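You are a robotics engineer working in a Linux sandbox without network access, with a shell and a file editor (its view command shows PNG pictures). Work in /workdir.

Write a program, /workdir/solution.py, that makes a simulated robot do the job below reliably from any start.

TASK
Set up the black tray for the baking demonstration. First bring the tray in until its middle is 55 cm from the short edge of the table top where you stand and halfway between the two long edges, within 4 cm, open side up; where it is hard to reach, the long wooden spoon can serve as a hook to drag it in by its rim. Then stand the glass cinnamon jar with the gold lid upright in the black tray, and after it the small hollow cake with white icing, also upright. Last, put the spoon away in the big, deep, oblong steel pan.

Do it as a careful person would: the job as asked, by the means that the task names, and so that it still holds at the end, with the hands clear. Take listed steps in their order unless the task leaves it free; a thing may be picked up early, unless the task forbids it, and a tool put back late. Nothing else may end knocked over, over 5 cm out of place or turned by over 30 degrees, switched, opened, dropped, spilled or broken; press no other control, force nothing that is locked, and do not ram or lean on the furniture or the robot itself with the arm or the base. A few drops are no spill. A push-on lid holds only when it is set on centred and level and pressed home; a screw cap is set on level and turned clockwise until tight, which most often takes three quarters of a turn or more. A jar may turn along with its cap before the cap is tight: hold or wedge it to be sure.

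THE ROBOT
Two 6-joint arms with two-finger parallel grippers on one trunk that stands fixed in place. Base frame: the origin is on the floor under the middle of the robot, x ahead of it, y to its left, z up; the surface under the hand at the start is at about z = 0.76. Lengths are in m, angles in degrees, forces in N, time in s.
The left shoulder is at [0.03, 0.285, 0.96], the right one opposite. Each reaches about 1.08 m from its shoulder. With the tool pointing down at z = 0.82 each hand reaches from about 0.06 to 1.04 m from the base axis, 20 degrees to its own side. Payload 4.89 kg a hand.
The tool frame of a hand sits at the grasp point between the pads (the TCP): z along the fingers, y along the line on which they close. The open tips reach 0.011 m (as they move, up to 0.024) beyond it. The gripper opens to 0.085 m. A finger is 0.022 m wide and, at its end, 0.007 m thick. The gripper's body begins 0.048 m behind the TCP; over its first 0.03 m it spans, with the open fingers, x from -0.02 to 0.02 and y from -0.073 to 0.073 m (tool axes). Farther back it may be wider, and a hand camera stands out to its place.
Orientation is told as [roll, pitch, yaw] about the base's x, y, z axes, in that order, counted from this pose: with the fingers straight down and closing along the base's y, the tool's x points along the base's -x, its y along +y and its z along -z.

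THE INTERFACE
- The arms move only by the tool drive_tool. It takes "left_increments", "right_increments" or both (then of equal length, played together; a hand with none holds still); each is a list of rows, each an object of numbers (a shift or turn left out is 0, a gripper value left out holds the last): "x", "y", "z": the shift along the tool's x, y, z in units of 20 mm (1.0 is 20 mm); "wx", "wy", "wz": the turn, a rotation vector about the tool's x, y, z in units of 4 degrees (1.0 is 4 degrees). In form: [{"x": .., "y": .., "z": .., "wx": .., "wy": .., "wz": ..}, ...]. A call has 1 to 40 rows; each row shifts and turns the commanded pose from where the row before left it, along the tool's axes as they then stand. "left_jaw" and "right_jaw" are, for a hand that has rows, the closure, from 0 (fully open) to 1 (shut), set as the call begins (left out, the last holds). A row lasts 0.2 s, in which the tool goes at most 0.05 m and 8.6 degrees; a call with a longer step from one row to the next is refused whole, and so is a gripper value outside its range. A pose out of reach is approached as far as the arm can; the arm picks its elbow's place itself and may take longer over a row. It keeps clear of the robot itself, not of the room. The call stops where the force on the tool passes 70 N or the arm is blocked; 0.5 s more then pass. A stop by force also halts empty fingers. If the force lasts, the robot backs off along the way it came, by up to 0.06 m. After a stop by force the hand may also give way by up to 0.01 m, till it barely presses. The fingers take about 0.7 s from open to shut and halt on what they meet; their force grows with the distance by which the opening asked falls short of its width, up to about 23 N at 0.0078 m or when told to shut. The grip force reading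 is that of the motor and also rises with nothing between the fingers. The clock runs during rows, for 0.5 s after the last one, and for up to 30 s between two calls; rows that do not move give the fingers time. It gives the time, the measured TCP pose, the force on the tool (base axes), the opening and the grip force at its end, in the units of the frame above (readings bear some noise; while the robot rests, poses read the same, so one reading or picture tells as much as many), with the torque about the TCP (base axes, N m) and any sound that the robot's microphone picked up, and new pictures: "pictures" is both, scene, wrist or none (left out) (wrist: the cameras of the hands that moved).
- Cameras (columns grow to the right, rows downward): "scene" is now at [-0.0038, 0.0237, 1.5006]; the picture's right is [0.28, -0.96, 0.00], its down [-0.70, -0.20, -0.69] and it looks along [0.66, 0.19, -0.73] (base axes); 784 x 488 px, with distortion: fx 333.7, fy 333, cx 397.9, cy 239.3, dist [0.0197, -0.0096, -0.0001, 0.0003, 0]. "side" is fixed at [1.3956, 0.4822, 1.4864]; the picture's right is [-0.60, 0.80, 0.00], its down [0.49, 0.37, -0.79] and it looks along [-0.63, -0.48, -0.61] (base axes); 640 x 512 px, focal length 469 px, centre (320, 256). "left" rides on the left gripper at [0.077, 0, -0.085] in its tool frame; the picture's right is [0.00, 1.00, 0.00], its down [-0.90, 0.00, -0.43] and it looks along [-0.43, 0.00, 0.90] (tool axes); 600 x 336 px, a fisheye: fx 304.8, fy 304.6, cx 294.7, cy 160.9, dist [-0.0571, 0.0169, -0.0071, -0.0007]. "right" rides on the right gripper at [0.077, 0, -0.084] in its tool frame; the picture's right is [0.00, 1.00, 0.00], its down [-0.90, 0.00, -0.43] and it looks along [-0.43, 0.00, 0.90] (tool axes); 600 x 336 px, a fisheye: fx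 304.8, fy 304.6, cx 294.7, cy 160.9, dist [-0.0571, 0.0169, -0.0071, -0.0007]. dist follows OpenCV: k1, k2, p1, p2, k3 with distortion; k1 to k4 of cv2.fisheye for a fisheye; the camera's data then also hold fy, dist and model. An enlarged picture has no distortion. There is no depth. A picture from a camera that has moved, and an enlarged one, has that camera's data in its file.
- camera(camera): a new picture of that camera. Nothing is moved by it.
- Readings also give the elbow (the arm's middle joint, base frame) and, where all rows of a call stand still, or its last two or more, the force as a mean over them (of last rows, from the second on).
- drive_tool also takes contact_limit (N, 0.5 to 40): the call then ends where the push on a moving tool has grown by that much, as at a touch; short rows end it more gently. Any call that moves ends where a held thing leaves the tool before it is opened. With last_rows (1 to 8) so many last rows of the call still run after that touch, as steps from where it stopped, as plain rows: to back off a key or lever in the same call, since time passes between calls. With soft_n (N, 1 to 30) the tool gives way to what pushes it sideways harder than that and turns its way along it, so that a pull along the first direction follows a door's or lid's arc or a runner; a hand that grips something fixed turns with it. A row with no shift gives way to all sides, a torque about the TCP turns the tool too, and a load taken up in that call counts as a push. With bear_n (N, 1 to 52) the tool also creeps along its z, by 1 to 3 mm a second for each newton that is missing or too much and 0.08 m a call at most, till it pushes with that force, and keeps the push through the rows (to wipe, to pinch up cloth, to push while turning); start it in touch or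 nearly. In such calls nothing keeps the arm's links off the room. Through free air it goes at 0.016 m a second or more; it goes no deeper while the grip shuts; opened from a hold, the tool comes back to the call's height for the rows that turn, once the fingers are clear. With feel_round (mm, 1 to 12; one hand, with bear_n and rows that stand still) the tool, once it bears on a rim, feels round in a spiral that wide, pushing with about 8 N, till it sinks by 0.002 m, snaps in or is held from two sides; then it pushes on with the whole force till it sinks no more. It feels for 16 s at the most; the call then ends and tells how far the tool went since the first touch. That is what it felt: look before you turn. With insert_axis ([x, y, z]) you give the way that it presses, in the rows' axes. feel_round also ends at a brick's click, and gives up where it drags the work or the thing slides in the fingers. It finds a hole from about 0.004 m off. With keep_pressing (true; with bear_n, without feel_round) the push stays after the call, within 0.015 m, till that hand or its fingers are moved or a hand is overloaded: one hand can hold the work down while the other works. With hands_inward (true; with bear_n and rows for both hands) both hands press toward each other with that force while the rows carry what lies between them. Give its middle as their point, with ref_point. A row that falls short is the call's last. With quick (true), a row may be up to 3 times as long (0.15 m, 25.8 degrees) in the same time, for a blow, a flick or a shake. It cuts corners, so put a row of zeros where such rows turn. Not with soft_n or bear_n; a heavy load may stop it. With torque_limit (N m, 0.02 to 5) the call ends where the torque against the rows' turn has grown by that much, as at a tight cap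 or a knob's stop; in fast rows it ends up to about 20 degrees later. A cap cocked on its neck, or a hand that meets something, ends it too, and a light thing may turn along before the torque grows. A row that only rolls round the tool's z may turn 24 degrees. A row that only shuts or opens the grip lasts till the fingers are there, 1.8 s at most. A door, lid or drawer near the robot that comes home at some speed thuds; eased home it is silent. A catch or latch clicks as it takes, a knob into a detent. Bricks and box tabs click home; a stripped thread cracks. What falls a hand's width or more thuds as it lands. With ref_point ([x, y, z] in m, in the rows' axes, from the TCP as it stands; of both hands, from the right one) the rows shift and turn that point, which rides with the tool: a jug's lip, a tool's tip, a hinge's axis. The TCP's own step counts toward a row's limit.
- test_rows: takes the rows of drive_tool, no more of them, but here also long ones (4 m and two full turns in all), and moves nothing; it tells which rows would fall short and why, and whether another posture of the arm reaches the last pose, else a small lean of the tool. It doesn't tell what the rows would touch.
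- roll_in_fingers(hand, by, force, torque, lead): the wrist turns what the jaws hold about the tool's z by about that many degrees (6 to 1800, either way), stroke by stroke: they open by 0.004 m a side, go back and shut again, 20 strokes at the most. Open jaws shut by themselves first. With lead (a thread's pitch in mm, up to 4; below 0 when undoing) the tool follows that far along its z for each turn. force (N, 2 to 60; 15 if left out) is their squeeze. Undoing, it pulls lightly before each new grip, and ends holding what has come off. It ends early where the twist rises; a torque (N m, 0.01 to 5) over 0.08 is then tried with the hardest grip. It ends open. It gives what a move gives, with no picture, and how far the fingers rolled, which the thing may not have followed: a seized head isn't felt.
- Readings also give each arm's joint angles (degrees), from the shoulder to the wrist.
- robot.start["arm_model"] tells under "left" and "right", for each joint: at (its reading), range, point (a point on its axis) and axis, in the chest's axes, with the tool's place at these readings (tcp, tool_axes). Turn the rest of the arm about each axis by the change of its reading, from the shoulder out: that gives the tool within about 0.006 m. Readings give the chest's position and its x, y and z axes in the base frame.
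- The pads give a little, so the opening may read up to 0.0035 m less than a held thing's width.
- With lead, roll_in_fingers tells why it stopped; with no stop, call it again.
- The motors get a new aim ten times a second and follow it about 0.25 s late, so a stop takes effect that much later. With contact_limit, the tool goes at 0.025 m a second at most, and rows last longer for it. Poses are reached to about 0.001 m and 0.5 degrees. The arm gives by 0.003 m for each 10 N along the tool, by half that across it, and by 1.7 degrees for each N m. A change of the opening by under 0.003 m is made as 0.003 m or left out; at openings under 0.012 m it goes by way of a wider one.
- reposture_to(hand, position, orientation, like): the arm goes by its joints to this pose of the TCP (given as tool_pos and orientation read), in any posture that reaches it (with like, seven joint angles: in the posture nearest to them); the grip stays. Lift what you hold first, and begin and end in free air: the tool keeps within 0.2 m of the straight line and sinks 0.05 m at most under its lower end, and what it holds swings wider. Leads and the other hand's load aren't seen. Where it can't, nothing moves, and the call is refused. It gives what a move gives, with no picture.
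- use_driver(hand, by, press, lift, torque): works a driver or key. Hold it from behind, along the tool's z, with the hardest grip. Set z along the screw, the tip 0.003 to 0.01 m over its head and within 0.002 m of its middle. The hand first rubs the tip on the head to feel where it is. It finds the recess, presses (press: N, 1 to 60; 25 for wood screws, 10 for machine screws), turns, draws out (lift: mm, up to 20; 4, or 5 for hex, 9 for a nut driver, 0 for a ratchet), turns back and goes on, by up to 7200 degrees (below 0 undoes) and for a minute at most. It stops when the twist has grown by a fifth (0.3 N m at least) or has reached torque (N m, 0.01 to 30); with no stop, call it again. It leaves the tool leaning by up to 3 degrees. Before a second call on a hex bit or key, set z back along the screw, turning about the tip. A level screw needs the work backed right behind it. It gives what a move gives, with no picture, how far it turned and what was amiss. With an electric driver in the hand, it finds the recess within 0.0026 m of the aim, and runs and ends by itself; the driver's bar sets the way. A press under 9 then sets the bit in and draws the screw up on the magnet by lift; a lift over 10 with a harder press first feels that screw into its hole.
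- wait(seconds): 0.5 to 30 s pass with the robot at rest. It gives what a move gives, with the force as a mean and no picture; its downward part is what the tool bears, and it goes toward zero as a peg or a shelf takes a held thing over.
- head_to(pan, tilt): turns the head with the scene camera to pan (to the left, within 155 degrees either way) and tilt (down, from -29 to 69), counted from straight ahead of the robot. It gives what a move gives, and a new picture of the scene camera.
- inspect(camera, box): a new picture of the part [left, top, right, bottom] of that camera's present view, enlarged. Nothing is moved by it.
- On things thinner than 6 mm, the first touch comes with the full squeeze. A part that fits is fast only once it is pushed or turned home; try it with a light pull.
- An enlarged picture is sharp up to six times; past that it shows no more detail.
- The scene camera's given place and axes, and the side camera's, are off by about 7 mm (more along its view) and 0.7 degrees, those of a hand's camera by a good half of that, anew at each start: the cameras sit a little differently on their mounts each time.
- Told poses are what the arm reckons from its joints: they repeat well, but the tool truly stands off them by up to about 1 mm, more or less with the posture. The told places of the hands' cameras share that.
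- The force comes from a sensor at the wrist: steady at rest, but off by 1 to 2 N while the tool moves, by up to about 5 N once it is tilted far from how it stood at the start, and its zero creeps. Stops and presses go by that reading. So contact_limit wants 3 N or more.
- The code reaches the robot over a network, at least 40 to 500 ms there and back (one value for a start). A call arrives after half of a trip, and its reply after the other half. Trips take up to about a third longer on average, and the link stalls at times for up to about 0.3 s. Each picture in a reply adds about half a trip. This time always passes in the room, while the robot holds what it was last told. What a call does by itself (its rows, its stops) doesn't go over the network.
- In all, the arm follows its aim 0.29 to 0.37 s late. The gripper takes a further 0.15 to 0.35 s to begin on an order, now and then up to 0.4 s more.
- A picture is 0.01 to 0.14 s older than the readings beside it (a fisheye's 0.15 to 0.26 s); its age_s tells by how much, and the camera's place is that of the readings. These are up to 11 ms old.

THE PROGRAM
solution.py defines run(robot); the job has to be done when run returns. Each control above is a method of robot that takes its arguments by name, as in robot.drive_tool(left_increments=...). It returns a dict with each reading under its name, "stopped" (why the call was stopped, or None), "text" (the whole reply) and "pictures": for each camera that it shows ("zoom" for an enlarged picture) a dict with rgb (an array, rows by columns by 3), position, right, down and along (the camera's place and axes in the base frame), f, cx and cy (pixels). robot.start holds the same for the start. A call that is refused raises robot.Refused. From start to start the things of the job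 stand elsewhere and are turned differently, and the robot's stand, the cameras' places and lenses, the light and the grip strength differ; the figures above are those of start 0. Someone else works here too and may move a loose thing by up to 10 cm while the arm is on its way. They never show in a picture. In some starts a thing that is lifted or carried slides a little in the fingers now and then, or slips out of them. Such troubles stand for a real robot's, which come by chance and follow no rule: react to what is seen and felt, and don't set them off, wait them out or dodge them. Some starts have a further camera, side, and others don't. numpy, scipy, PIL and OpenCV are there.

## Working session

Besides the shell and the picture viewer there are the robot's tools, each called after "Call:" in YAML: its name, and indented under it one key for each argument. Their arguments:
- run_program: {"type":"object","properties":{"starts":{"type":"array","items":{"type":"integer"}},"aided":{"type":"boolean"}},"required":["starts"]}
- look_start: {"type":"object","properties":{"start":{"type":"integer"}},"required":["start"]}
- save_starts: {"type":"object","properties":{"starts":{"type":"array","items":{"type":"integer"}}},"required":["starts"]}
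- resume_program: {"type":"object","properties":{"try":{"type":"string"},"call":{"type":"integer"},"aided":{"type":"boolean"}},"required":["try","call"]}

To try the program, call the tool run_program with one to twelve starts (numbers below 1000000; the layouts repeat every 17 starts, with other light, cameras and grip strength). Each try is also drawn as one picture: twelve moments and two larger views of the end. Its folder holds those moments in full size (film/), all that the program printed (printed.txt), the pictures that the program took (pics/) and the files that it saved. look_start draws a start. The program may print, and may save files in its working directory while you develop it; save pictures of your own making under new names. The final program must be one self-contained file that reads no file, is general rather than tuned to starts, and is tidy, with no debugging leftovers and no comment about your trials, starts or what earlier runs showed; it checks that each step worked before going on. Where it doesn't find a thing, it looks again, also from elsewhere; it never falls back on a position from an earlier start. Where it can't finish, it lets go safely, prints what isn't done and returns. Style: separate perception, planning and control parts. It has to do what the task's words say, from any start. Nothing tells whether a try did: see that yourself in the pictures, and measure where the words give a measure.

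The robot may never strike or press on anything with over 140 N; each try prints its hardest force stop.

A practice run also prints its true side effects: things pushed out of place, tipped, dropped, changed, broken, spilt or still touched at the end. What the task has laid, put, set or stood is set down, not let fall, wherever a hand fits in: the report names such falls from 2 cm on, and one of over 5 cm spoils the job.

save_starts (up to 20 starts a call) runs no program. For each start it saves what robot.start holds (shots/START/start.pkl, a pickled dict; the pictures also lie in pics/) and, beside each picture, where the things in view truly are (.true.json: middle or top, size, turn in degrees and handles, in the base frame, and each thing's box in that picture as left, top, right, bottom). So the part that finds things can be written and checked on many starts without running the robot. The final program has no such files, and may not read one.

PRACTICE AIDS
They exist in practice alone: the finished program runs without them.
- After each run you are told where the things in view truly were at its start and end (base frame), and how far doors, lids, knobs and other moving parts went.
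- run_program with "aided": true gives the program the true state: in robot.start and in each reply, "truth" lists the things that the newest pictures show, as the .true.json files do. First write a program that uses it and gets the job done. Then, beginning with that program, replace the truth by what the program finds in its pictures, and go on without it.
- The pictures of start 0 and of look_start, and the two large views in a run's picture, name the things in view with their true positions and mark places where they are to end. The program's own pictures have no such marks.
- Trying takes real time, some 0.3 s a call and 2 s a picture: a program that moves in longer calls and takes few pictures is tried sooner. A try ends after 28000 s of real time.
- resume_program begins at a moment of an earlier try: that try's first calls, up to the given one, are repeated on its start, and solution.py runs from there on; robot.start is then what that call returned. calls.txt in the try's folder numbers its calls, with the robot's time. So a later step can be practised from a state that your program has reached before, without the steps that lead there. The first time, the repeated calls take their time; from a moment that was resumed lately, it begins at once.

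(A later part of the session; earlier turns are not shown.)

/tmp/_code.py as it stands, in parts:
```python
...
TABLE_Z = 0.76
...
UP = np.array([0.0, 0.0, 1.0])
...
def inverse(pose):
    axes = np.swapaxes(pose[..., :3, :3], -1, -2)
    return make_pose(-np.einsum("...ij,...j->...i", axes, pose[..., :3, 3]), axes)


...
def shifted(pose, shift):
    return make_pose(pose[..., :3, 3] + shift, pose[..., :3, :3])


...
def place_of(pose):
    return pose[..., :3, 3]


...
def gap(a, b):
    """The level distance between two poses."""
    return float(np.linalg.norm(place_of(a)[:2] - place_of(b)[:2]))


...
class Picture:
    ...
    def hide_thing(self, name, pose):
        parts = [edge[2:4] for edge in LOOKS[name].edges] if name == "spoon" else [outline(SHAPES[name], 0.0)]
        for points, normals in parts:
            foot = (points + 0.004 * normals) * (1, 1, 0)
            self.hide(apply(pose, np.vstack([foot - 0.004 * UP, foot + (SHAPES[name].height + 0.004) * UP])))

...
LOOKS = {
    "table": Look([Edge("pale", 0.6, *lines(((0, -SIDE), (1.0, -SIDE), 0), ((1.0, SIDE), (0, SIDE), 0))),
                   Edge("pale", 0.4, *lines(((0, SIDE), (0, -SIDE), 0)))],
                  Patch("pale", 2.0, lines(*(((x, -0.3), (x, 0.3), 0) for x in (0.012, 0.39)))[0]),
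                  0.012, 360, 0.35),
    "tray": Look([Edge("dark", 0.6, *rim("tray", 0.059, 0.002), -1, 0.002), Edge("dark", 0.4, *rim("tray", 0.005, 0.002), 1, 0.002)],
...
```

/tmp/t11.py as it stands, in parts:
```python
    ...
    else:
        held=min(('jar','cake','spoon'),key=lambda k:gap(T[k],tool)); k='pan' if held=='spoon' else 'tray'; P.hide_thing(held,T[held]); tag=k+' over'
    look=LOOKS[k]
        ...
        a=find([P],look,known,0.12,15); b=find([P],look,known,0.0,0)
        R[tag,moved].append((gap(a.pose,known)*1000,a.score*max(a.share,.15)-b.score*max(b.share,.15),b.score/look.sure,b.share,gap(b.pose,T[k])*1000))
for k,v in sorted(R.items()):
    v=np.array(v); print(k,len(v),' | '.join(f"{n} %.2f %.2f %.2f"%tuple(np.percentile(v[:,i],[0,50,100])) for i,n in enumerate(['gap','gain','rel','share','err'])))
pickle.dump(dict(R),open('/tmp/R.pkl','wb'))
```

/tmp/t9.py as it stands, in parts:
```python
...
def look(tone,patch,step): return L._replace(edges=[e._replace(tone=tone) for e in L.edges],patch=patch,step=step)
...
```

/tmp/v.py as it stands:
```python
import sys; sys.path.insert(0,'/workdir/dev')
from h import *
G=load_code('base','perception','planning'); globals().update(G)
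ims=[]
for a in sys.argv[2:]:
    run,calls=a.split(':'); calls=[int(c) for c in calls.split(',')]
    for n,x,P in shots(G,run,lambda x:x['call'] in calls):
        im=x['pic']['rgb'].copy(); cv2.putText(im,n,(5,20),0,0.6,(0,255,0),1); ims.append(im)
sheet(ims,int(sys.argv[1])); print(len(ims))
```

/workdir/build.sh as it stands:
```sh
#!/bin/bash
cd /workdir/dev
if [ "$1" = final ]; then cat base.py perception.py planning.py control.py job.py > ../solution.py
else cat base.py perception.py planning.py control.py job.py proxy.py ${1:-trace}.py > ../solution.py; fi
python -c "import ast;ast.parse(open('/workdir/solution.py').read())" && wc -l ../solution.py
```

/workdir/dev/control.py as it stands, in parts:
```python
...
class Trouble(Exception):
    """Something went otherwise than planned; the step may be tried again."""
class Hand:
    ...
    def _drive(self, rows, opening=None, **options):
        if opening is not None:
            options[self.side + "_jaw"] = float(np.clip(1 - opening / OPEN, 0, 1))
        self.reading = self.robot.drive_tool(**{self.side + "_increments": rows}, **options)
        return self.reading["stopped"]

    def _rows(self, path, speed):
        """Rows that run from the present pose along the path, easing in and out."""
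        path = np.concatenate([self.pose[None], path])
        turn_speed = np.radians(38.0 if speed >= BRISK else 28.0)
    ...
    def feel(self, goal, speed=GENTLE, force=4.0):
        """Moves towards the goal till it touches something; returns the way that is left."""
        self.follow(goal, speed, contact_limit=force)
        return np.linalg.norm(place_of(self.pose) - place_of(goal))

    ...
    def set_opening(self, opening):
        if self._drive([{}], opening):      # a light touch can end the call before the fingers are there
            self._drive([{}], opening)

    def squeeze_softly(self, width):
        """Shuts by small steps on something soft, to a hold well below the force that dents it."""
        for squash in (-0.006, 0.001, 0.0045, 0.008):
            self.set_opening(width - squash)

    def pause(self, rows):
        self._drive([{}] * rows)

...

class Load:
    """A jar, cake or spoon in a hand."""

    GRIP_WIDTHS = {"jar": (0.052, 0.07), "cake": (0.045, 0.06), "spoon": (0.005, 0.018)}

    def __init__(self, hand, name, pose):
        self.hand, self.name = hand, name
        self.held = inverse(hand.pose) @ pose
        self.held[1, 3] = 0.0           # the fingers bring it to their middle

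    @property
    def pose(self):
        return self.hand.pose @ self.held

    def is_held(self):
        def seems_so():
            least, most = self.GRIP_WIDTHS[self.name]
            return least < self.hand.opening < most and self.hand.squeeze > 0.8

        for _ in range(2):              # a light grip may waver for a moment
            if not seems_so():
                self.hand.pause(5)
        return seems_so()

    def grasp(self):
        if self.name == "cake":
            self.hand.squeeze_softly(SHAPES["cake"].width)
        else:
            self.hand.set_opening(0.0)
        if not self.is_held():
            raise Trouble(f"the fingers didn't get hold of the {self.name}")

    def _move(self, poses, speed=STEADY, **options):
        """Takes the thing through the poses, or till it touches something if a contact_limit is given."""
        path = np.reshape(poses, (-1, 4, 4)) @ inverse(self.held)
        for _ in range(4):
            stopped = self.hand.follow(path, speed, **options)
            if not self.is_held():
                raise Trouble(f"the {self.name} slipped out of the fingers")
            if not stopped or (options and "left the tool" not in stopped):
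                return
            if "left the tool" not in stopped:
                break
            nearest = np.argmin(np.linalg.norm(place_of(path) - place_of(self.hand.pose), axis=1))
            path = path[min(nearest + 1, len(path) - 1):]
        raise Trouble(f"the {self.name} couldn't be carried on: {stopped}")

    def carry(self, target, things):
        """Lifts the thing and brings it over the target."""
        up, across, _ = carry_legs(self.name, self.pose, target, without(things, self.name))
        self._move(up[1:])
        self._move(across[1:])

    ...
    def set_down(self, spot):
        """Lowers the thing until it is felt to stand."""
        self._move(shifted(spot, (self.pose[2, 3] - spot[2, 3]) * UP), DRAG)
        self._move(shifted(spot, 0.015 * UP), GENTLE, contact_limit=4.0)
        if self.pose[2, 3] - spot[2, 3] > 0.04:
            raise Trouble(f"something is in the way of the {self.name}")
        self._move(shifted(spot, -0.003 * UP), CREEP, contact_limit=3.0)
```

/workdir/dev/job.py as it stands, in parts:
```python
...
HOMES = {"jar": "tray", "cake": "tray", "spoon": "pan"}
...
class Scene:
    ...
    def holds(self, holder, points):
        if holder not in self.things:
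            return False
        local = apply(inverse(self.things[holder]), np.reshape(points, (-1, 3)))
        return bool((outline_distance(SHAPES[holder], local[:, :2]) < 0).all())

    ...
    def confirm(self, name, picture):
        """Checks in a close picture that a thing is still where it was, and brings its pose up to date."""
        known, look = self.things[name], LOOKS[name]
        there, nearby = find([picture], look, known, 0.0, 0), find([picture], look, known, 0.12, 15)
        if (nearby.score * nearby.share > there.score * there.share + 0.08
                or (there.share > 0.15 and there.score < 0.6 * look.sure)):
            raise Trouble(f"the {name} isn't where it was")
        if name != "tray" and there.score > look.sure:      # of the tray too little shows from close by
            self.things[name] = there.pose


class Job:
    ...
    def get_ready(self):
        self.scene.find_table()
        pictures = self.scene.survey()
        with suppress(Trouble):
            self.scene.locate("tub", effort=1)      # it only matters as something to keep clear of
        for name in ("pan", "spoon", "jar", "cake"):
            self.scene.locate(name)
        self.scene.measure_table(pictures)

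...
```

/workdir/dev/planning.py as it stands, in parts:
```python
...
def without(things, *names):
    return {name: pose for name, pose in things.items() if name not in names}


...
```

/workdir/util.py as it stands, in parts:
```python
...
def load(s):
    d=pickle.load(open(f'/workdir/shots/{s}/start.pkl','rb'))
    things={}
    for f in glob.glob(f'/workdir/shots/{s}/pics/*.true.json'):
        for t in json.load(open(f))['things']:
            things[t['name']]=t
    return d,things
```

```bash
cd /workdir && grep -n "jaw: 1.0" -A9 runs/012_start52/log.txt | grep -v FIND | sed -n 10,62p | cut -c1-190
```

```text
--
81:  [54] drive_tool {left: 1, left_jaw: 1.0} t=150.7 p=[0.6584, -0.1392, 0.8273] w=0.0637 g=25.7 F=[0.1, 0.1, 0.1]
82-  [55] drive_tool {left: 5} t=153.1 p=[0.6577, -0.1391, 0.9118] w=0.0489 g=1.8 F=[0.5, -0.3, -0.5] STOP stopped in row 5 (left hand): the held thing left the tool; the commanded pose is n
83-  [56] drive_tool {left: 5} t=153.8 p=[0.6578, -0.1391, 0.912] w=0.0 g=20.7 F=[0.2, -0.1, -0.3] STOP stopped in row 1 (left hand): the held thing left the tool; the commanded pose is now 
84-  [57] drive_tool {left: 5} t=155.8 p=[0.6577, -0.1391, 0.912] w=0.0 g=21.2 F=[0.2, -0.3, -0.5]
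85-  [58] drive_tool {left: 5} t=157.7 p=[0.6577, -0.1391, 0.9119] w=0.0 g=20.6 F=[0.4, -0.2, -0.7]
86-  [59] drive_tool {left: 5} t=159.7 p=[0.6577, -0.1391, 0.912] w=0.0 g=21.0 F=[0.4, -0.3, -0.3]
87-  [60] drive_tool {left: 1, left_jaw: 0.0} t=161.7 p=[0.6577, -0.1391, 0.912] w=0.0853 g=0.3 F=[0.4, -0.2, -0.6]
88-  [61] drive_tool {left: 6} t=163.9 p=[0.6581, -0.1392, 1.0119] w=0.0853 g=0.0 F=[0.0, -0.1, -0.2]
89-PRINT Trouble: the jar slipped out of the fingers. Looking again.
90-  [62] drive_tool {left: 14, left_jaw: 0.0} t=167.7 p=[0.8202, 0.1462, 1.0471] w=0.0853 g=0.2 F=[0.4, -0.2, 0.2]
--
105:  [71] drive_tool {left: 1, left_jaw: 1.0} t=187.4 p=[0.6589, -0.1384, 0.8272] w=0.0637 g=25.8 F=[-0.5, 0.0, 0.4]
106-  [72] drive_tool {left: 5} t=189.3 p=[0.6591, -0.1383, 0.9112] w=0.0532 g=0.6 F=[-0.1, -0.5, -0.3] STOP stopped in row 5 (left hand): the held thing left the tool; the commanded pose is
107-  [73] drive_tool {left: 5} t=191.3 p=[0.6591, -0.1385, 0.9115] w=0.0 g=20.9 F=[-0.1, 0.1, 0.4]
108-  [74] drive_tool {left: 5} t=193.3 p=[0.6591, -0.1385, 0.9115] w=0.0 g=21.5 F=[-0.4, 0.0, 0.5]
109-  [75] drive_tool {left: 5} t=195.3 p=[0.6591, -0.1385, 0.9115] w=0.0 g=21.1 F=[-0.3, -0.1, 0.3]
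110-  [76] drive_tool {left: 5} t=197.3 p=[0.6591, -0.1385, 0.9115] w=0.0 g=21.0 F=[-0.3, -0.2, 0.3]
111-  [77] drive_tool {left: 1, left_jaw: 0.0} t=199.5 p=[0.6591, -0.1385, 0.9115] w=0.0848 g=0.0 F=[-0.2, 0.1, 0.4]
112-  [78] drive_tool {left: 6} t=201.7 p=[0.6588, -0.1386, 1.0112] w=0.0848 g=0.1 F=[0.1, -0.2, -0.4]
113-PRINT Trouble: the jar slipped out of the fingers. Looking again.
114-  [79] drive_tool {left: 14, left_jaw: 0.0} t=205.6 p=[0.8199, 0.1455, 1.0468] w=0.0848 g=0.0 F=[0.0, -0.1, 0.1]
--
129:  [88] drive_tool {left: 1, left_jaw: 1.0} t=225.2 p=[0.6584, -0.1382, 0.8277] w=0.0637 g=26.0 F=[-0.5, -1.0, 2.8]
130-      truth sealed cinnamon jar [0.658, -0.138, 0.807] -> [0.667, -0.123, 0.808] yaw -53.0 -64.0 tilt 0
131-  [89] drive_tool {left: 5} t=227.4 p=[0.6584, -0.1378, 0.912] w=0.0532 g=0.1 F=[0.2, 0.2, 0.0] STOP stopped in row 5 (left hand): the held thing left the tool; the commanded pose is now
132-  [90] drive_tool {left: 5} t=229.4 p=[0.6584, -0.1378, 0.9118] w=0.0 g=21.0 F=[0.2, 0.0, 0.1]
133-  [91] drive_tool {left: 5} t=231.3 p=[0.6584, -0.1378, 0.9118] w=0.0 g=20.9 F=[0.1, -0.1, 0.0]
134-  [92] drive_tool {left: 5} t=233.3 p=[0.6584, -0.1378, 0.9118] w=0.0 g=20.9 F=[0.1, 0.0, 0.0]
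135-  [93] drive_tool {left: 5} t=235.3 p=[0.6584, -0.1378, 0.9118] w=0.0 g=20.4 F=[0.1, -0.3, 0.1]
136-  [94] drive_tool {left: 1, left_jaw: 0.0} t=237.7 p=[0.6585, -0.1378, 0.9119] w=0.0853 g=0.1 F=[0.1, -0.1, -0.1]
137-  [95] drive_tool {left: 6} t=239.9 p=[0.6582, -0.1375, 1.0118] w=0.0853 g=0.0 F=[-0.1, 0.1, -0.1]
138-PRINT Trouble: the jar slipped out of the fingers. Looking again.
--
154:  [105] drive_tool {left: 1, left_jaw: 1.0} t=263.5 p=[0.668, -0.1222, 0.8266] w=0.0637 g=25.2 F=[0.2, -0.3, 0.0]
155-      truth sealed cinnamon jar [0.668, -0.122, 0.808] -> [0.668, -0.122, 0.891] yaw -64.0 -60.0 tilt 0
156-  [106] drive_tool {left: 5} t=265.5 p=[0.6679, -0.1227, 0.9113] w=0.0637 g=25.7 F=[0.2, -0.4, -2.9]
157-      truth sealed cinnamon jar [0.668, -0.122, 0.891] -> [0.733, 0.104, 0.891] yaw -60.0 -47.0 tilt 0
158-  [107] drive_tool {left: 11} t=268.7 p=[0.733, 0.1036, 0.9123] w=0.0632 g=24.4 F=[-0.2, -0.3, -2.6]
159-  [108] drive_tool {left: 1, pictures: wrist} t=269.9 p=[0.7329, 0.1034, 0.9122] w=0.0632 g=24.8 F=[0.0, -0.5, -2.7]
162-  [109] drive_tool {left: 2} t=272.1 p=[0.7331, 0.1045, 0.9123] w=0.0632 g=24.6 F=[-0.1, -0.9, -2.7]
163-      truth sealed cinnamon jar [0.733, 0.105, 0.891] -> [0.733, 0.104, 0.824] yaw -47.0 -47.0 tilt 0
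--
231:  [154] drive_tool {left: 1, left_jaw: 1.0} t=377.7 p=[0.5784, 0.2371, 0.7848] w=0.0111 g=26.1 F=[0.1, 0.0, -0.3]
232-      truth wooden spoon [0.578, 0.25, 0.768] -> [0.578, 0.251, 0.893] yaw -90.0 -90.0 tilt 1
233-  [155] drive_tool {left: 7} t=380.1 p=[0.5782, 0.2381, 0.9098] w=0.0111 g=26.1 F=[0.2, -0.2, -1.3]
234-      truth wooden spoon [0.578, 0.251, 0.893] -> [0.4, -0.031, 0.894] yaw -90.0 -125.0 tilt 1
235-  [156] drive_tool {left: 15} t=384.1 p=[0.3923, -0.0414, 0.9108] w=0.0111 g=26.3 F=[-0.5, -0.3, -0.8]
236-  [157] drive_tool {left: 1, pictures: wrist} t=385.2 p=[0.3923, -0.0413, 0.9109] w=0.0111 g=25.6 F=[-0.3, -0.2, -0.5]
240-  [158] drive_tool {left: 2} t=387.7 p=[0.3935, -0.0403, 0.9108] w=0.0111 g=25.8 F=[-0.4, -0.1, -0.6]
```

```bash
cd /workdir && grep -n -m1 "PRINT Trouble" -B26 runs/012_start55/log.txt | cut -c1-190; echo ...; grep -n "truth mini" runs/012_start55/log.txt | tail -8 | cut -c1-150;  grep -n "FIND tray.*reach 0.\(0\|12\)" runs/012_start55/log.txt | tail -22 | cut -c1-150
```

```text
113-  [75] drive_tool {right: 1, pictures: wrist} t=196.7 p=[0.8485, -0.2016, 0.8653] w=0.0853 g=0.0 F=[-0.1, 0.2, -2.6]
114-FIND cake #75 reach 0.0 at [ 0.8741 -0.1949  0.76  ] yaw -0.2 moved 1 score 0.51 share 1.00 err 3,0 yaw -0 cpu 0.0
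115-FIND cake #75 reach 0.12 at [ 0.8741 -0.1949  0.76  ] yaw -0.2 moved 1 score 0.51 share 1.00 err 3,0 yaw -0 cpu 0.0
116-  [76] drive_tool {right: 13, contact_limit: 5.0} t=200.4 p=[0.8742, -0.1947, 0.8165] w=0.0853 g=0.0 F=[0.4, 0.1, -3.1]
117-  [77] drive_tool {right: 1, right_jaw: 0.247} t=202.0 p=[0.8742, -0.1946, 0.8165] w=0.0645 g=0.0 F=[0.4, -0.1, -3.2]
118-  [78] drive_tool {right: 1, right_jaw: 0.329} t=203.3 p=[0.8742, -0.1946, 0.8166] w=0.0577 g=0.8 F=[0.3, 0.2, -2.8]
119-  [79] drive_tool {right: 1, right_jaw: 0.371} t=205.2 p=[0.8742, -0.1947, 0.8165] w=0.0549 g=2.3 F=[1.2, -0.1, -3.0] STOP stopped in row 1 (right hand): the held thing left the tool; th
120-  [80] drive_tool {right: 1, right_jaw: 0.371} t=206.3 p=[0.8742, -0.1945, 0.8167] w=0.0536 g=0.8 F=[1.0, -0.3, -2.9] STOP stopped in row 1 (right hand): the held thing left the tool; th
121-  [81] drive_tool {right: 1, right_jaw: 0.412} t=207.9 p=[0.8741, -0.1945, 0.817] w=0.0499 g=3.9 F=[0.5, 0.4, -2.5]
122-      truth mini iced cake [0.873, -0.195, 0.803] -> [0.873, -0.195, 0.888] yaw 155.0 155.0 tilt 2
123-  [82] drive_tool {right: 5} t=209.8 p=[0.8739, -0.1945, 0.9014] w=0.0499 g=3.4 F=[0.5, -0.5, -3.2]
124-      truth mini iced cake [0.873, -0.195, 0.888] -> [0.9, 0.06, 0.883] yaw 155.0 -143.0 tilt 1
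125-  [83] drive_tool {right: 12} t=213.1 p=[0.9007, 0.0622, 0.9009] w=0.0497 g=2.6 F=[1.6, 0.1, -1.9]
126-  [84] drive_tool {right: 1, pictures: wrist} t=214.2 p=[0.9009, 0.0619, 0.9014] w=0.0497 g=2.5 F=[1.6, 0.1, -2.2]
127-FIND tray #84 reach 0.0 at [0.8488 0.1013 0.76  ] yaw -4.6 moved 7 score 0.13 share 0.50 err 5,2 yaw -3 cpu 0.3
128-FIND tray #84 reach 0.12 at [0.8403 0.0347 0.76  ] yaw 2.2 moved 64 score 0.21 share 0.41 err -4,-64 yaw 4 cpu 0.3
129-  [85] drive_tool {right: 2} t=216.3 p=[0.9009, 0.0619, 0.9014] w=0.0497 g=2.6 F=[1.7, 0.3, -2.2]
130-      truth mini iced cake [0.901, 0.06, 0.884] -> [0.873, -0.197, 0.882] yaw -143.0 159.0 tilt 3
131-  [86] drive_tool {right: 12} t=219.6 p=[0.875, -0.1955, 0.9021] w=0.0497 g=3.0 F=[0.5, 0.0, -2.2]
132-  [87] drive_tool {right: 2} t=221.0 p=[0.875, -0.1945, 0.9023] w=0.0497 g=3.2 F=[0.7, -0.4, -2.9]
133-      truth mini iced cake [0.873, -0.195, 0.882] -> [0.872, -0.195, 0.811] yaw 159.0 159.0 tilt 3
134-  [88] drive_tool {right: 16, contact_limit: 4.0} t=225.1 p=[0.8737, -0.1947, 0.8317] w=0.0497 g=2.9 F=[0.3, 0.0, -2.7]
135-      truth mini iced cake [0.872, -0.195, 0.811] -> [0.873, -0.196, 0.804] yaw 159.0 159.0 tilt 1
136-  [89] drive_tool {right: 13, contact_limit: 3.0} t=227.6 p=[0.8743, -0.1948, 0.8234] w=0.0497 g=3.1 F=[0.5, -0.1, -3.3] STOP stopped in row 9 (right hand): the force on the tool changed
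137-  [90] drive_tool {right: 1, right_jaw: 0.0} t=229.3 p=[0.8733, -0.1948, 0.8236] w=0.0853 g=0.1 F=[0.4, -0.1, -3.2]
138-  [91] drive_tool {right: 6} t=231.4 p=[0.8356, -0.2046, 0.9136] w=0.0853 g=0.0 F=[0.5, 0.0, -3.1]
139:PRINT Trouble: the tray isn't where it was. Looking again.
...
421:      truth mini iced cake [0.884, -0.2, 0.803] -> [0.885, -0.2, 0.889] yaw 157.0 157.0 tilt 1
423:      truth mini iced cake [0.885, -0.2, 0.889] -> [0.901, 0.06, 0.888] yaw 157.0 -144.0 tilt 1
430:      truth mini iced cake [0.901, 0.06, 0.889] -> [0.886, -0.199, 0.887] yaw -144.0 158.0 tilt 1
433:      truth mini iced cake [0.885, -0.199, 0.887] -> [0.885, -0.2, 0.818] yaw 157.0 157.0 tilt 1
435:      truth mini iced cake [0.885, -0.2, 0.818] -> [0.885, -0.2, 0.804] yaw 157.0 158.0 tilt 1
465:      truth mini iced cake [0.886, -0.199, 0.804] -> [0.886, -0.198, 0.887] yaw 157.0 157.0 tilt 1
467:      truth mini iced cake [0.886, -0.198, 0.887] -> [0.902, 0.062, 0.887] yaw 157.0 -144.0 tilt 1
475:      truth mini iced cake [0.902, 0.061, 0.887] -> [0.916, 0.074, 0.808] yaw -144.0 -142.0 tilt 0
58:FIND tray #39 reach 0.0 at [0.9785 0.1399 0.76  ] yaw -2.6 moved 1 score 0.59 share 0.50 err -3,-2 yaw -1 cpu 0.3
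59:FIND tray #39 reach 0.12 at [0.9871 0.1395 0.76  ] yaw -3.2 moved 8 score 0.62 share 0.48 err 6,-2 yaw -1 cpu 0.3
88:FIND tray #58 reach 0.0 at [0.8429 0.1025 0.76  ] yaw -1.0 moved 5 score 0.66 share 0.55 err -1,3 yaw 1 cpu 0.3
89:FIND tray #58 reach 0.12 at [0.843  0.1025 0.76  ] yaw -1.0 moved 5 score 0.66 share 0.55 err -1,3 yaw 1 cpu 0.1
127:FIND tray #84 reach 0.0 at [0.8488 0.1013 0.76  ] yaw -4.6 moved 7 score 0.13 share 0.50 err 5,2 yaw -3 cpu 0.3
128:FIND tray #84 reach 0.12 at [0.8403 0.0347 0.76  ] yaw 2.2 moved 64 score 0.21 share 0.41 err -4,-64 yaw 4 cpu 0.3
169:FIND tray #111 reach 0.0 at [0.8489 0.1015 0.76  ] yaw -4.6 moved 7 score 0.13 share 0.50 err 5,3 yaw -3 cpu 0.3
170:FIND tray #111 reach 0.12 at [0.8437 0.0164 0.76  ] yaw -4.0 moved 82 score 0.22 share 0.40 err -0,-83 yaw -2 cpu 0.3
211:FIND tray #138 reach 0.0 at [0.8491 0.1015 0.76  ] yaw -4.5 moved 7 score 0.12 share 0.50 err 5,2 yaw -3 cpu 0.3
212:FIND tray #138 reach 0.12 at [0.8416 0.0151 0.76  ] yaw -6.0 moved 84 score 0.22 share 0.40 err -2,-84 yaw -4 cpu 0.3
253:FIND tray #165 reach 0.0 at [0.8493 0.102  0.76  ] yaw -4.5 moved 7 score 0.13 share 0.50 err 4,3 yaw -3 cpu 0.3
254:FIND tray #165 reach 0.12 at [0.8436 0.0165 0.76  ] yaw -4.5 moved 82 score 0.23 share 0.40 err -1,-83 yaw -2 cpu 0.3
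296:FIND tray #193 reach 0.0 at [0.8494 0.1008 0.76  ] yaw -4.4 moved 7 score 0.11 share 0.51 err 4,2 yaw -2 cpu 0.3
297:FIND tray #193 reach 0.12 at [0.8424 0.0388 0.76  ] yaw 2.9 moved 60 score 0.20 share 0.42 err -3,-60 yaw 5 cpu 0.3
339:FIND tray #221 reach 0.0 at [0.8497 0.1019 0.76  ] yaw -4.5 moved 8 score 0.11 share 0.50 err 5,3 yaw -2 cpu 0.4
340:FIND tray #221 reach 0.12 at [0.8429 0.0403 0.76  ] yaw 3.6 moved 58 score 0.22 share 0.41 err -2,-59 yaw 6 cpu 0.4
383:FIND tray #249 reach 0.0 at [0.8492 0.1014 0.76  ] yaw -4.6 moved 7 score 0.11 share 0.50 err 4,2 yaw -3 cpu 0.3
384:FIND tray #249 reach 0.12 at [0.8412 0.0348 0.76  ] yaw 2.2 moved 64 score 0.22 share 0.41 err -4,-64 yaw 4 cpu 0.4
426:FIND tray #277 reach 0.0 at [0.8499 0.1017 0.76  ] yaw -4.6 moved 7 score 0.12 share 0.50 err 5,3 yaw -3 cpu 0.3
427:FIND tray #277 reach 0.12 at [0.8416 0.0352 0.76  ] yaw 1.9 moved 63 score 0.22 share 0.41 err -3,-64 yaw 4 cpu 0.3
471:FIND tray #307 reach 0.0 at [0.8496 0.1015 0.76  ] yaw -4.5 moved 7 score 0.11 share 0.50 err 5,2 yaw -3 cpu 0.3
472:FIND tray #307 reach 0.12 at [0.8426 0.0381 0.76  ] yaw 2.8 moved 61 score 0.23 share 0.41 err -2,-61 yaw 5 cpu 0.3
```

```bash
cd /workdir && sed -n 466,486p runs/012_start55/log.txt | cut -c1-220; rm -f /tmp/a.png; python /tmp/v.py 2 012_start55:84,307,75 012_start52:52; grep -h "jaw: 0.412" runs/01[12]*/log.txt | sed 's/.*w=/w=/' | cut -c1-16 | tr '\n' ';'; echo; grep -h "jaw: 1.0" runs/01[12]*/log.txt | grep "w=0.06" | sed 's/.*w=/w=/' | cut -c1-16 | tr '\n' ';'
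```

```text
  [304] drive_tool {right: 5} t=745.2 p=[0.8876, -0.1977, 0.9017] w=0.0507 g=0.9 F=[-0.2, 0.3, -3.1]
      truth mini iced cake [0.886, -0.198, 0.887] -> [0.902, 0.062, 0.887] yaw 157.0 -144.0 tilt 1
  [305] drive_tool {right: 12} t=748.6 p=[0.9022, 0.0639, 0.9019] w=0.0507 g=0.6 F=[0.7, 0.5, -2.0]
  [306] drive_tool {right: 5} t=750.5 p=[0.9025, 0.0635, 0.902] w=0.0507 g=0.9 F=[0.4, 0.5, -1.8]
  [307] drive_tool {right: 1, pictures: wrist} t=751.7 p=[0.9025, 0.0635, 0.902] w=0.0507 g=0.8 F=[0.5, 0.4, -2.1]
FIND tray #307 reach 0.0 at [0.8496 0.1015 0.76  ] yaw -4.5 moved 7 score 0.11 share 0.50 err 5,2 yaw -3 cpu 0.3
FIND tray #307 reach 0.12 at [0.8426 0.0381 0.76  ] yaw 2.8 moved 61 score 0.23 share 0.41 err -2,-61 yaw 5 cpu 0.3
  [308] drive_tool {right: 5} t=754.4 p=[0.9025, 0.0635, 0.902] w=0.0507 g=0.7 F=[0.5, 0.6, -2.1]
  [309] drive_tool {right: 5} t=756.3 p=[0.9025, 0.0635, 0.902] w=0.0507 g=0.7 F=[0.4, 0.5, -2.1]
      truth mini iced cake [0.902, 0.061, 0.887] -> [0.916, 0.074, 0.808] yaw -144.0 -142.0 tilt 0
  [310] drive_tool {right: 1, right_jaw: 0.0} t=758.0 p=[0.9025, 0.0635, 0.9031] w=0.0853 g=0.0 F=[0.7, 0.2, -1.6]
  [311] drive_tool {right: 6} t=760.1 p=[0.8922, 0.0252, 0.9927] w=0.0853 g=0.0 F=[0.8, 0.6, -2.0]
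PRINT Trouble: the tray isn't where it was. Looking again.
  [312] drive_tool {right: 21, right_jaw: 0.0} t=765.3 p=[0.4601, -0.4815, 1.1643] w=0.0853 g=0.1 F=[0.1, 0.4, 0.6]
  [313] drive_tool {left: 16, left_jaw: 0.0} t=770.4 p=[0.8572, 0.1512, 1.0454] w=0.0848 g=0.1 F=[0.2, -0.4, -0.1]
  [314] drive_tool {left: 1, pictures: wrist} t=772.4 p=[0.8572, 0.1512, 1.0455] w=0.0848 g=0.1 F=[0.3, -0.7, -0.3]
FIND tray #314 reach 0.17 at [0.843 0.099 0.76 ] yaw -1.7 moved 0 score 0.73 share 0.82 err -2,-1 yaw 0 cpu 0.3
  [315] drive_tool {left: 4, left_jaw: 0.0} t=774.5 p=[0.8061, 0.1376, 0.9788] w=0.0848 g=0.0 F=[0.5, -0.6, -0.5]
  [316] drive_tool {left: 1, pictures: wrist} t=775.6 p=[0.8062, 0.1375, 0.9787] w=0.0848 g=0.0 F=[0.7, -0.6, -0.4]
FIND jar #316 reach 0.17 at [0.7829 0.0984 0.764 ] yaw 43.7 moved 0 score 0.81 share 1.00 err -0,0 yaw -0 cpu 0.0
  [317] drive_tool {left: 5, left_jaw: 0.0} t=777.8 p=[0.9025, 0.1097, 0.9737] w=0.0848 g=0.0 F=[-0.2, -0.4, -0.3]
4
w=0.0508 g=3.0 F;w=0.0507 g=3.3 F;w=0.0507 g=2.8 F;w=0.0504 g=3.4 F;w=0.0512 g=3.5 F;w=0.0507 g=2.9 F;w=0.0504 g=3.1 F;w=0.0507 g=3.0 F;w=0.0512 g=4.3 F;w=0.0508 g=5.7 F;w=0.0505 g=3.7 F;w=0.0508 g=2.2 F;w=0.0524 g=5.8 F;w=0.0515 g=3.5 F;w=0.0499 g=3.9 F;w=0.0497 g=3.6 F;w=0.0497 g=3.1 F;w=0.0499 g=3.4 F;w=0.052 g=5.7 F=;w=0.0504 g=1.5 F;w=0.0507 g=1.1 F;w=0.0512 g=1.4 F;w=0.0489 g=2.8 F;w=0.0507 g=1.6 F;w=0.0507 g=1.8 F;w=0.0507 g=1.5 F;w=0.0507 g=1.4 F;w=0.0508 g=4.5 F;w=0.0508 g=4.1 F;w=0.0507 g=4.1 F;w=0.0505 g=4.2 F;w=0.0508 g=5.1 F;
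w=0.0641 g=33.4 ;w=0.064 g=37.2 F;w=0.0632 g=40.9 ;w=0.064 g=39.5 F;w=0.0636 g=24.7 ;w=0.0634 g=27.9 ;w=0.0637 g=36.4 ;w=0.0633 g=38.1 ;w=0.0633 g=37.3 ;w=0.0634 g=27.0 ;w=0.064 g=20.7 F;w=0.0637 g=25.7 ;w=0.0637 g=25.8 ;w=0.0637 g=26.0 ;w=0.0637 g=25.2 ;w=0.064 g=29.7 F;w=0.0632 g=24.7 ;w=0.0637 g=41.6 ;w=0.064 g=33.6 F;w=0.0632 g=32.4 ;w=0.064 g=34.1 F;w=0.0635 g=35.4 ;w=0.0637 g=43.0 ;
```

View /tmp/a.png

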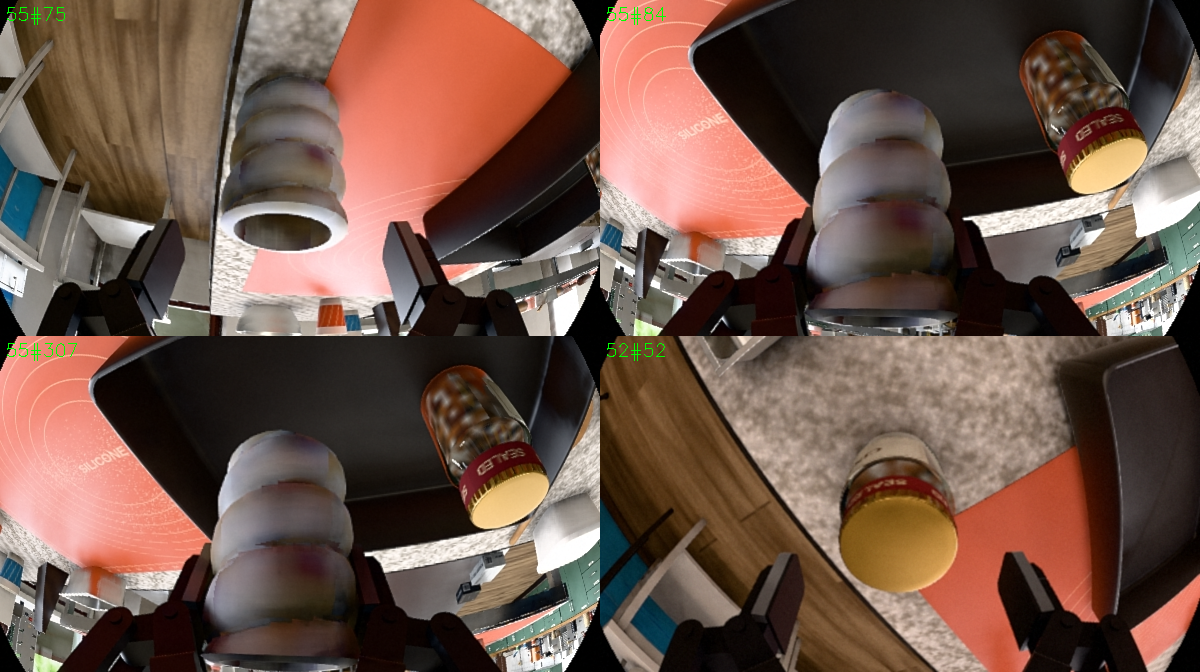

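```bash
cd /workdir && python - <<'E'
p='/workdir/dev/control.py'; s=open(p).read()
s=s.replace('''        self.reading = self.robot.drive_tool(**{self.side + "_increments": rows}, **options)
        return self.reading["stopped"]
''','''        try:
            self.reading = self.robot.drive_tool(**{self.side + "_increments": rows}, **options)
        except self.robot.Refused as refusal:
            raise Trouble(f"the robot refused a move: {refusal}") from refusal
        return self.reading["stopped"]
''')
i=s.index('    def squeeze_softly'); j=s.index('    def pause')
s=s[:i]+s[j:]
i=s.index('\nclass Load:'); j=s.index('    def _move(')
s=s[:i]+'''class Load:
    """A jar, cake or spoon in a hand."""

    GRIP_WIDTHS = {"jar": (0.045, 0.07), "spoon": (0.005, 0.05)}
    CAKE_OPENINGS = (0.064, 0.057, 0.0535, 0.05, 0.0468, 0.0436, 0.0404)
    CAKE_FORCE = 2.0        # a step more adds under 3 N, which stays below the force that dents it

    def __init__(self, hand, name, pose):
        self.hand, self.name = hand, name
        self.held = inverse(hand.pose) @ pose
        self.held[1, 3] = 0.0           # the fingers bring it to their middle
        self.openings = list(self.CAKE_OPENINGS)

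    @property
    def pose(self):
        return self.hand.pose @ self.held

    def is_held(self):
        """Whether the thing is between the fingers. A slack grip on the cake is tightened to find out."""
        for _ in range(2):
            if self.hand.squeeze < (self.CAKE_FORCE if self.name == "cake" else 8.0):
                self.hand.pause(4)      # the fingers may still be on their way
        if self.name != "cake":
            least, most = self.GRIP_WIDTHS[self.name]
            return least < self.hand.opening < most and self.hand.squeeze > 1.0
        while self.hand.squeeze < self.CAKE_FORCE and self.openings:
            self.hand.set_opening(self.openings.pop(0))
        return self.hand.squeeze > 0.5

    def grasp(self):
        for _ in range(4 if self.name == "cake" else 1):
            self.hand.set_opening(self.openings.pop(0) if self.name == "cake" else 0.0)
        if not self.is_held():
            raise Trouble(f"the fingers didn't get hold of the {self.name}")

'''+s[j:]
s+='''
    def put_back(self, origin, things):
        """Sets the thing down where it came from or, failing that, on whatever is under it."""
        try:
            self.carry(origin, things)
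            self.set_down(origin)
        except Trouble:
            if self.is_held():
                self.hand.feel(shifted(self.hand.pose, (TABLE_Z - self.pose[2, 3]) * UP), force=3.0)
'''
open(p,'w').write(s)
p='/workdir/dev/job.py'; s=open(p).read()
s=s.replace('''                with suppress(Trouble):
                    load.carry(origin, self.things)
                    load.set_down(origin)
''','''                load.put_back(origin, self.things)
''')
s=s.replace('''        known, look = self.things[name], LOOKS[name]
        there, nearby''','''        known, look = self.things[name], LOOKS[name]
        for other, pose in without(self.things, name).items():
            if other in HOMES and self.holds(name, place_of(pose)):
                picture.hide_thing(other, pose)
        there, nearby''')
s=s.replace('''        if (nearby.score * nearby.share > there.score * there.share + 0.08
                or (there.share > 0.15 and there.score < 0.6 * look.sure)):
''','''        moved = nearby.score > look.sure and nearby.score * nearby.share > there.score * there.share + 0.08
        if moved or (there.share > 0.15 and there.score < 0.05):
''')
open(p,'w').write(s)
s=open('/tmp/t11.py').read()
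s=s.replace("tag=k+' over'","tag=k+' over '+held\n        if held=='cake': P.hide_thing('jar',T['jar'])")
s=s.replace("gap(b.pose,T[k])*1000))","gap(b.pose,T[k])*1000,(a.score>look.sure and a.score*a.share>b.score*b.share+0.08) or (b.share>0.15 and b.score<0.05)))")
s=s.replace("['gap','gain','rel','share','err'])))","['gap','gain','rel','share','err'])),'alarms',v[:,5].sum())")
open('/tmp/t11.py','w').write(s)
E
./build.sh; python /tmp/t11.py '012*' | cut -c1-200
```

```text
1291 ../solution.py
('cake near', 0) 23 gap 0.91 2.77 5.48 | gain -0.01 0.00 0.01 | rel 1.04 1.31 1.66 | share 1.00 1.00 1.00 | err 0.37 1.69 3.29 alarms 0.0
('cake near', 1) 23 gap 30.23 70.43 93.91 | gain 0.47 0.70 1.58 | rel -2.05 -0.32 0.16 | share 0.45 0.78 1.00 | err 26.11 74.30 96.66 alarms 23.0
('cake pre', 0) 17 gap 0.54 2.33 4.67 | gain -0.00 0.00 0.01 | rel 1.20 1.42 1.67 | share 1.00 1.00 1.00 | err 1.06 1.79 3.16 alarms 0.0
('cake pre', 1) 17 gap 36.94 67.11 96.16 | gain 0.52 1.14 1.59 | rel -2.56 -1.12 0.13 | share 0.63 1.00 1.00 | err 30.97 70.96 101.48 alarms 17.0
('jar near', 0) 15 gap 0.54 1.64 3.99 | gain -0.00 0.00 0.00 | rel 1.51 1.61 1.64 | share 1.00 1.00 1.00 | err 0.37 0.99 2.98 alarms 0.0
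('jar near', 1) 15 gap 31.33 70.63 95.76 | gain 0.71 1.29 1.61 | rel -2.53 -1.70 0.19 | share 0.28 0.68 1.00 | err 35.85 68.10 99.43 alarms 15.0
('jar pre', 0) 15 gap 0.08 2.14 3.33 | gain -0.00 0.00 0.01 | rel 1.46 1.67 1.72 | share 1.00 1.00 1.00 | err 0.43 1.00 3.05 alarms 0.0
('jar pre', 1) 15 gap 33.34 55.20 96.41 | gain 0.86 1.38 1.74 | rel -2.35 -1.40 -0.14 | share 0.58 1.00 1.00 | err 27.29 59.10 93.39 alarms 15.0
('pan over spoon', 0) 12 gap 0.33 2.01 4.06 | gain -0.01 -0.00 0.00 | rel 1.13 1.70 1.79 | share 0.49 0.51 0.53 | err 0.14 1.00 3.20 alarms 0.0
('pan over spoon', 1) 12 gap 32.26 69.41 99.71 | gain 0.12 0.26 0.43 | rel -0.56 0.25 0.62 | share 0.37 0.48 0.53 | err 23.16 68.10 103.71 alarms 12.0
('spoon near', 0) 12 gap 0.50 1.76 2.54 | gain -0.01 -0.00 0.00 | rel 1.34 1.41 1.52 | share 0.70 0.73 0.74 | err 0.36 0.88 1.19 alarms 0.0
('spoon near', 1) 12 gap 48.41 81.20 99.03 | gain 0.42 0.91 1.46 | rel -4.20 -2.17 0.11 | share 0.26 0.54 0.87 | err 43.08 79.90 100.35 alarms 12.0
('spoon pre', 0) 12 gap 0.62 2.03 3.52 | gain -0.01 -0.00 0.00 | rel 1.30 1.40 1.45 | share 0.72 0.74 0.76 | err 0.35 0.85 1.50 alarms 0.0
('spoon pre', 1) 12 gap 37.39 65.81 97.39 | gain 0.23 0.44 1.38 | rel -3.41 0.08 0.87 | share 0.33 0.48 0.76 | err 30.87 60.03 107.49 alarms 12.0
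('tray near', 0) 12 gap 1.53 7.71 49.02 | gain -0.09 -0.01 0.02 | rel 0.71 1.15 1.58 | share 0.40 0.43 0.54 | err 1.85 5.35 9.62 alarms 0.0
('tray near', 1) 12 gap 37.34 63.31 92.78 | gain 0.03 0.19 0.38 | rel -1.22 0.01 1.00 | share 0.28 0.44 0.66 | err 29.14 50.24 108.30 alarms 10.0
('tray over cake', 0) 20 gap 0.48 2.69 12.35 | gain -0.04 -0.00 0.00 | rel 1.06 1.66 1.92 | share 0.18 0.34 0.50 | err 0.66 3.23 6.37 alarms 0.0
('tray over cake', 1) 20 gap 31.72 60.83 102.01 | gain 0.07 0.18 0.48 | rel -1.41 0.06 1.21 | share 0.16 0.34 0.68 | err 14.49 48.14 106.89 alarms 17.0
('tray over jar', 0) 12 gap 1.01 2.90 11.57 | gain -0.02 -0.00 0.01 | rel 1.59 1.72 1.85 | share 0.35 0.51 0.55 | err 0.34 1.76 5.28 alarms 0.0
('tray over jar', 1) 12 gap 36.96 73.50 99.25 | gain 0.10 0.31 0.47 | rel -0.71 0.02 0.90 | share 0.23 0.42 0.55 | err 20.82 70.12 108.83 alarms 12.0
('tray pre', 0) 12 gap 2.98 4.37 18.13 | gain -0.03 -0.01 0.02 | rel 0.78 1.24 1.61 | share 0.53 0.56 0.66 | err 1.94 4.32 8.82 alarms 0.0
('tray pre', 1) 12 gap 36.59 63.60 102.61 | gain 0.18 0.33 0.45 | rel -1.01 -0.29 0.62 | share 0.39 0.51 0.67 | err 23.86 67.02 96.60 alarms 12.0
```

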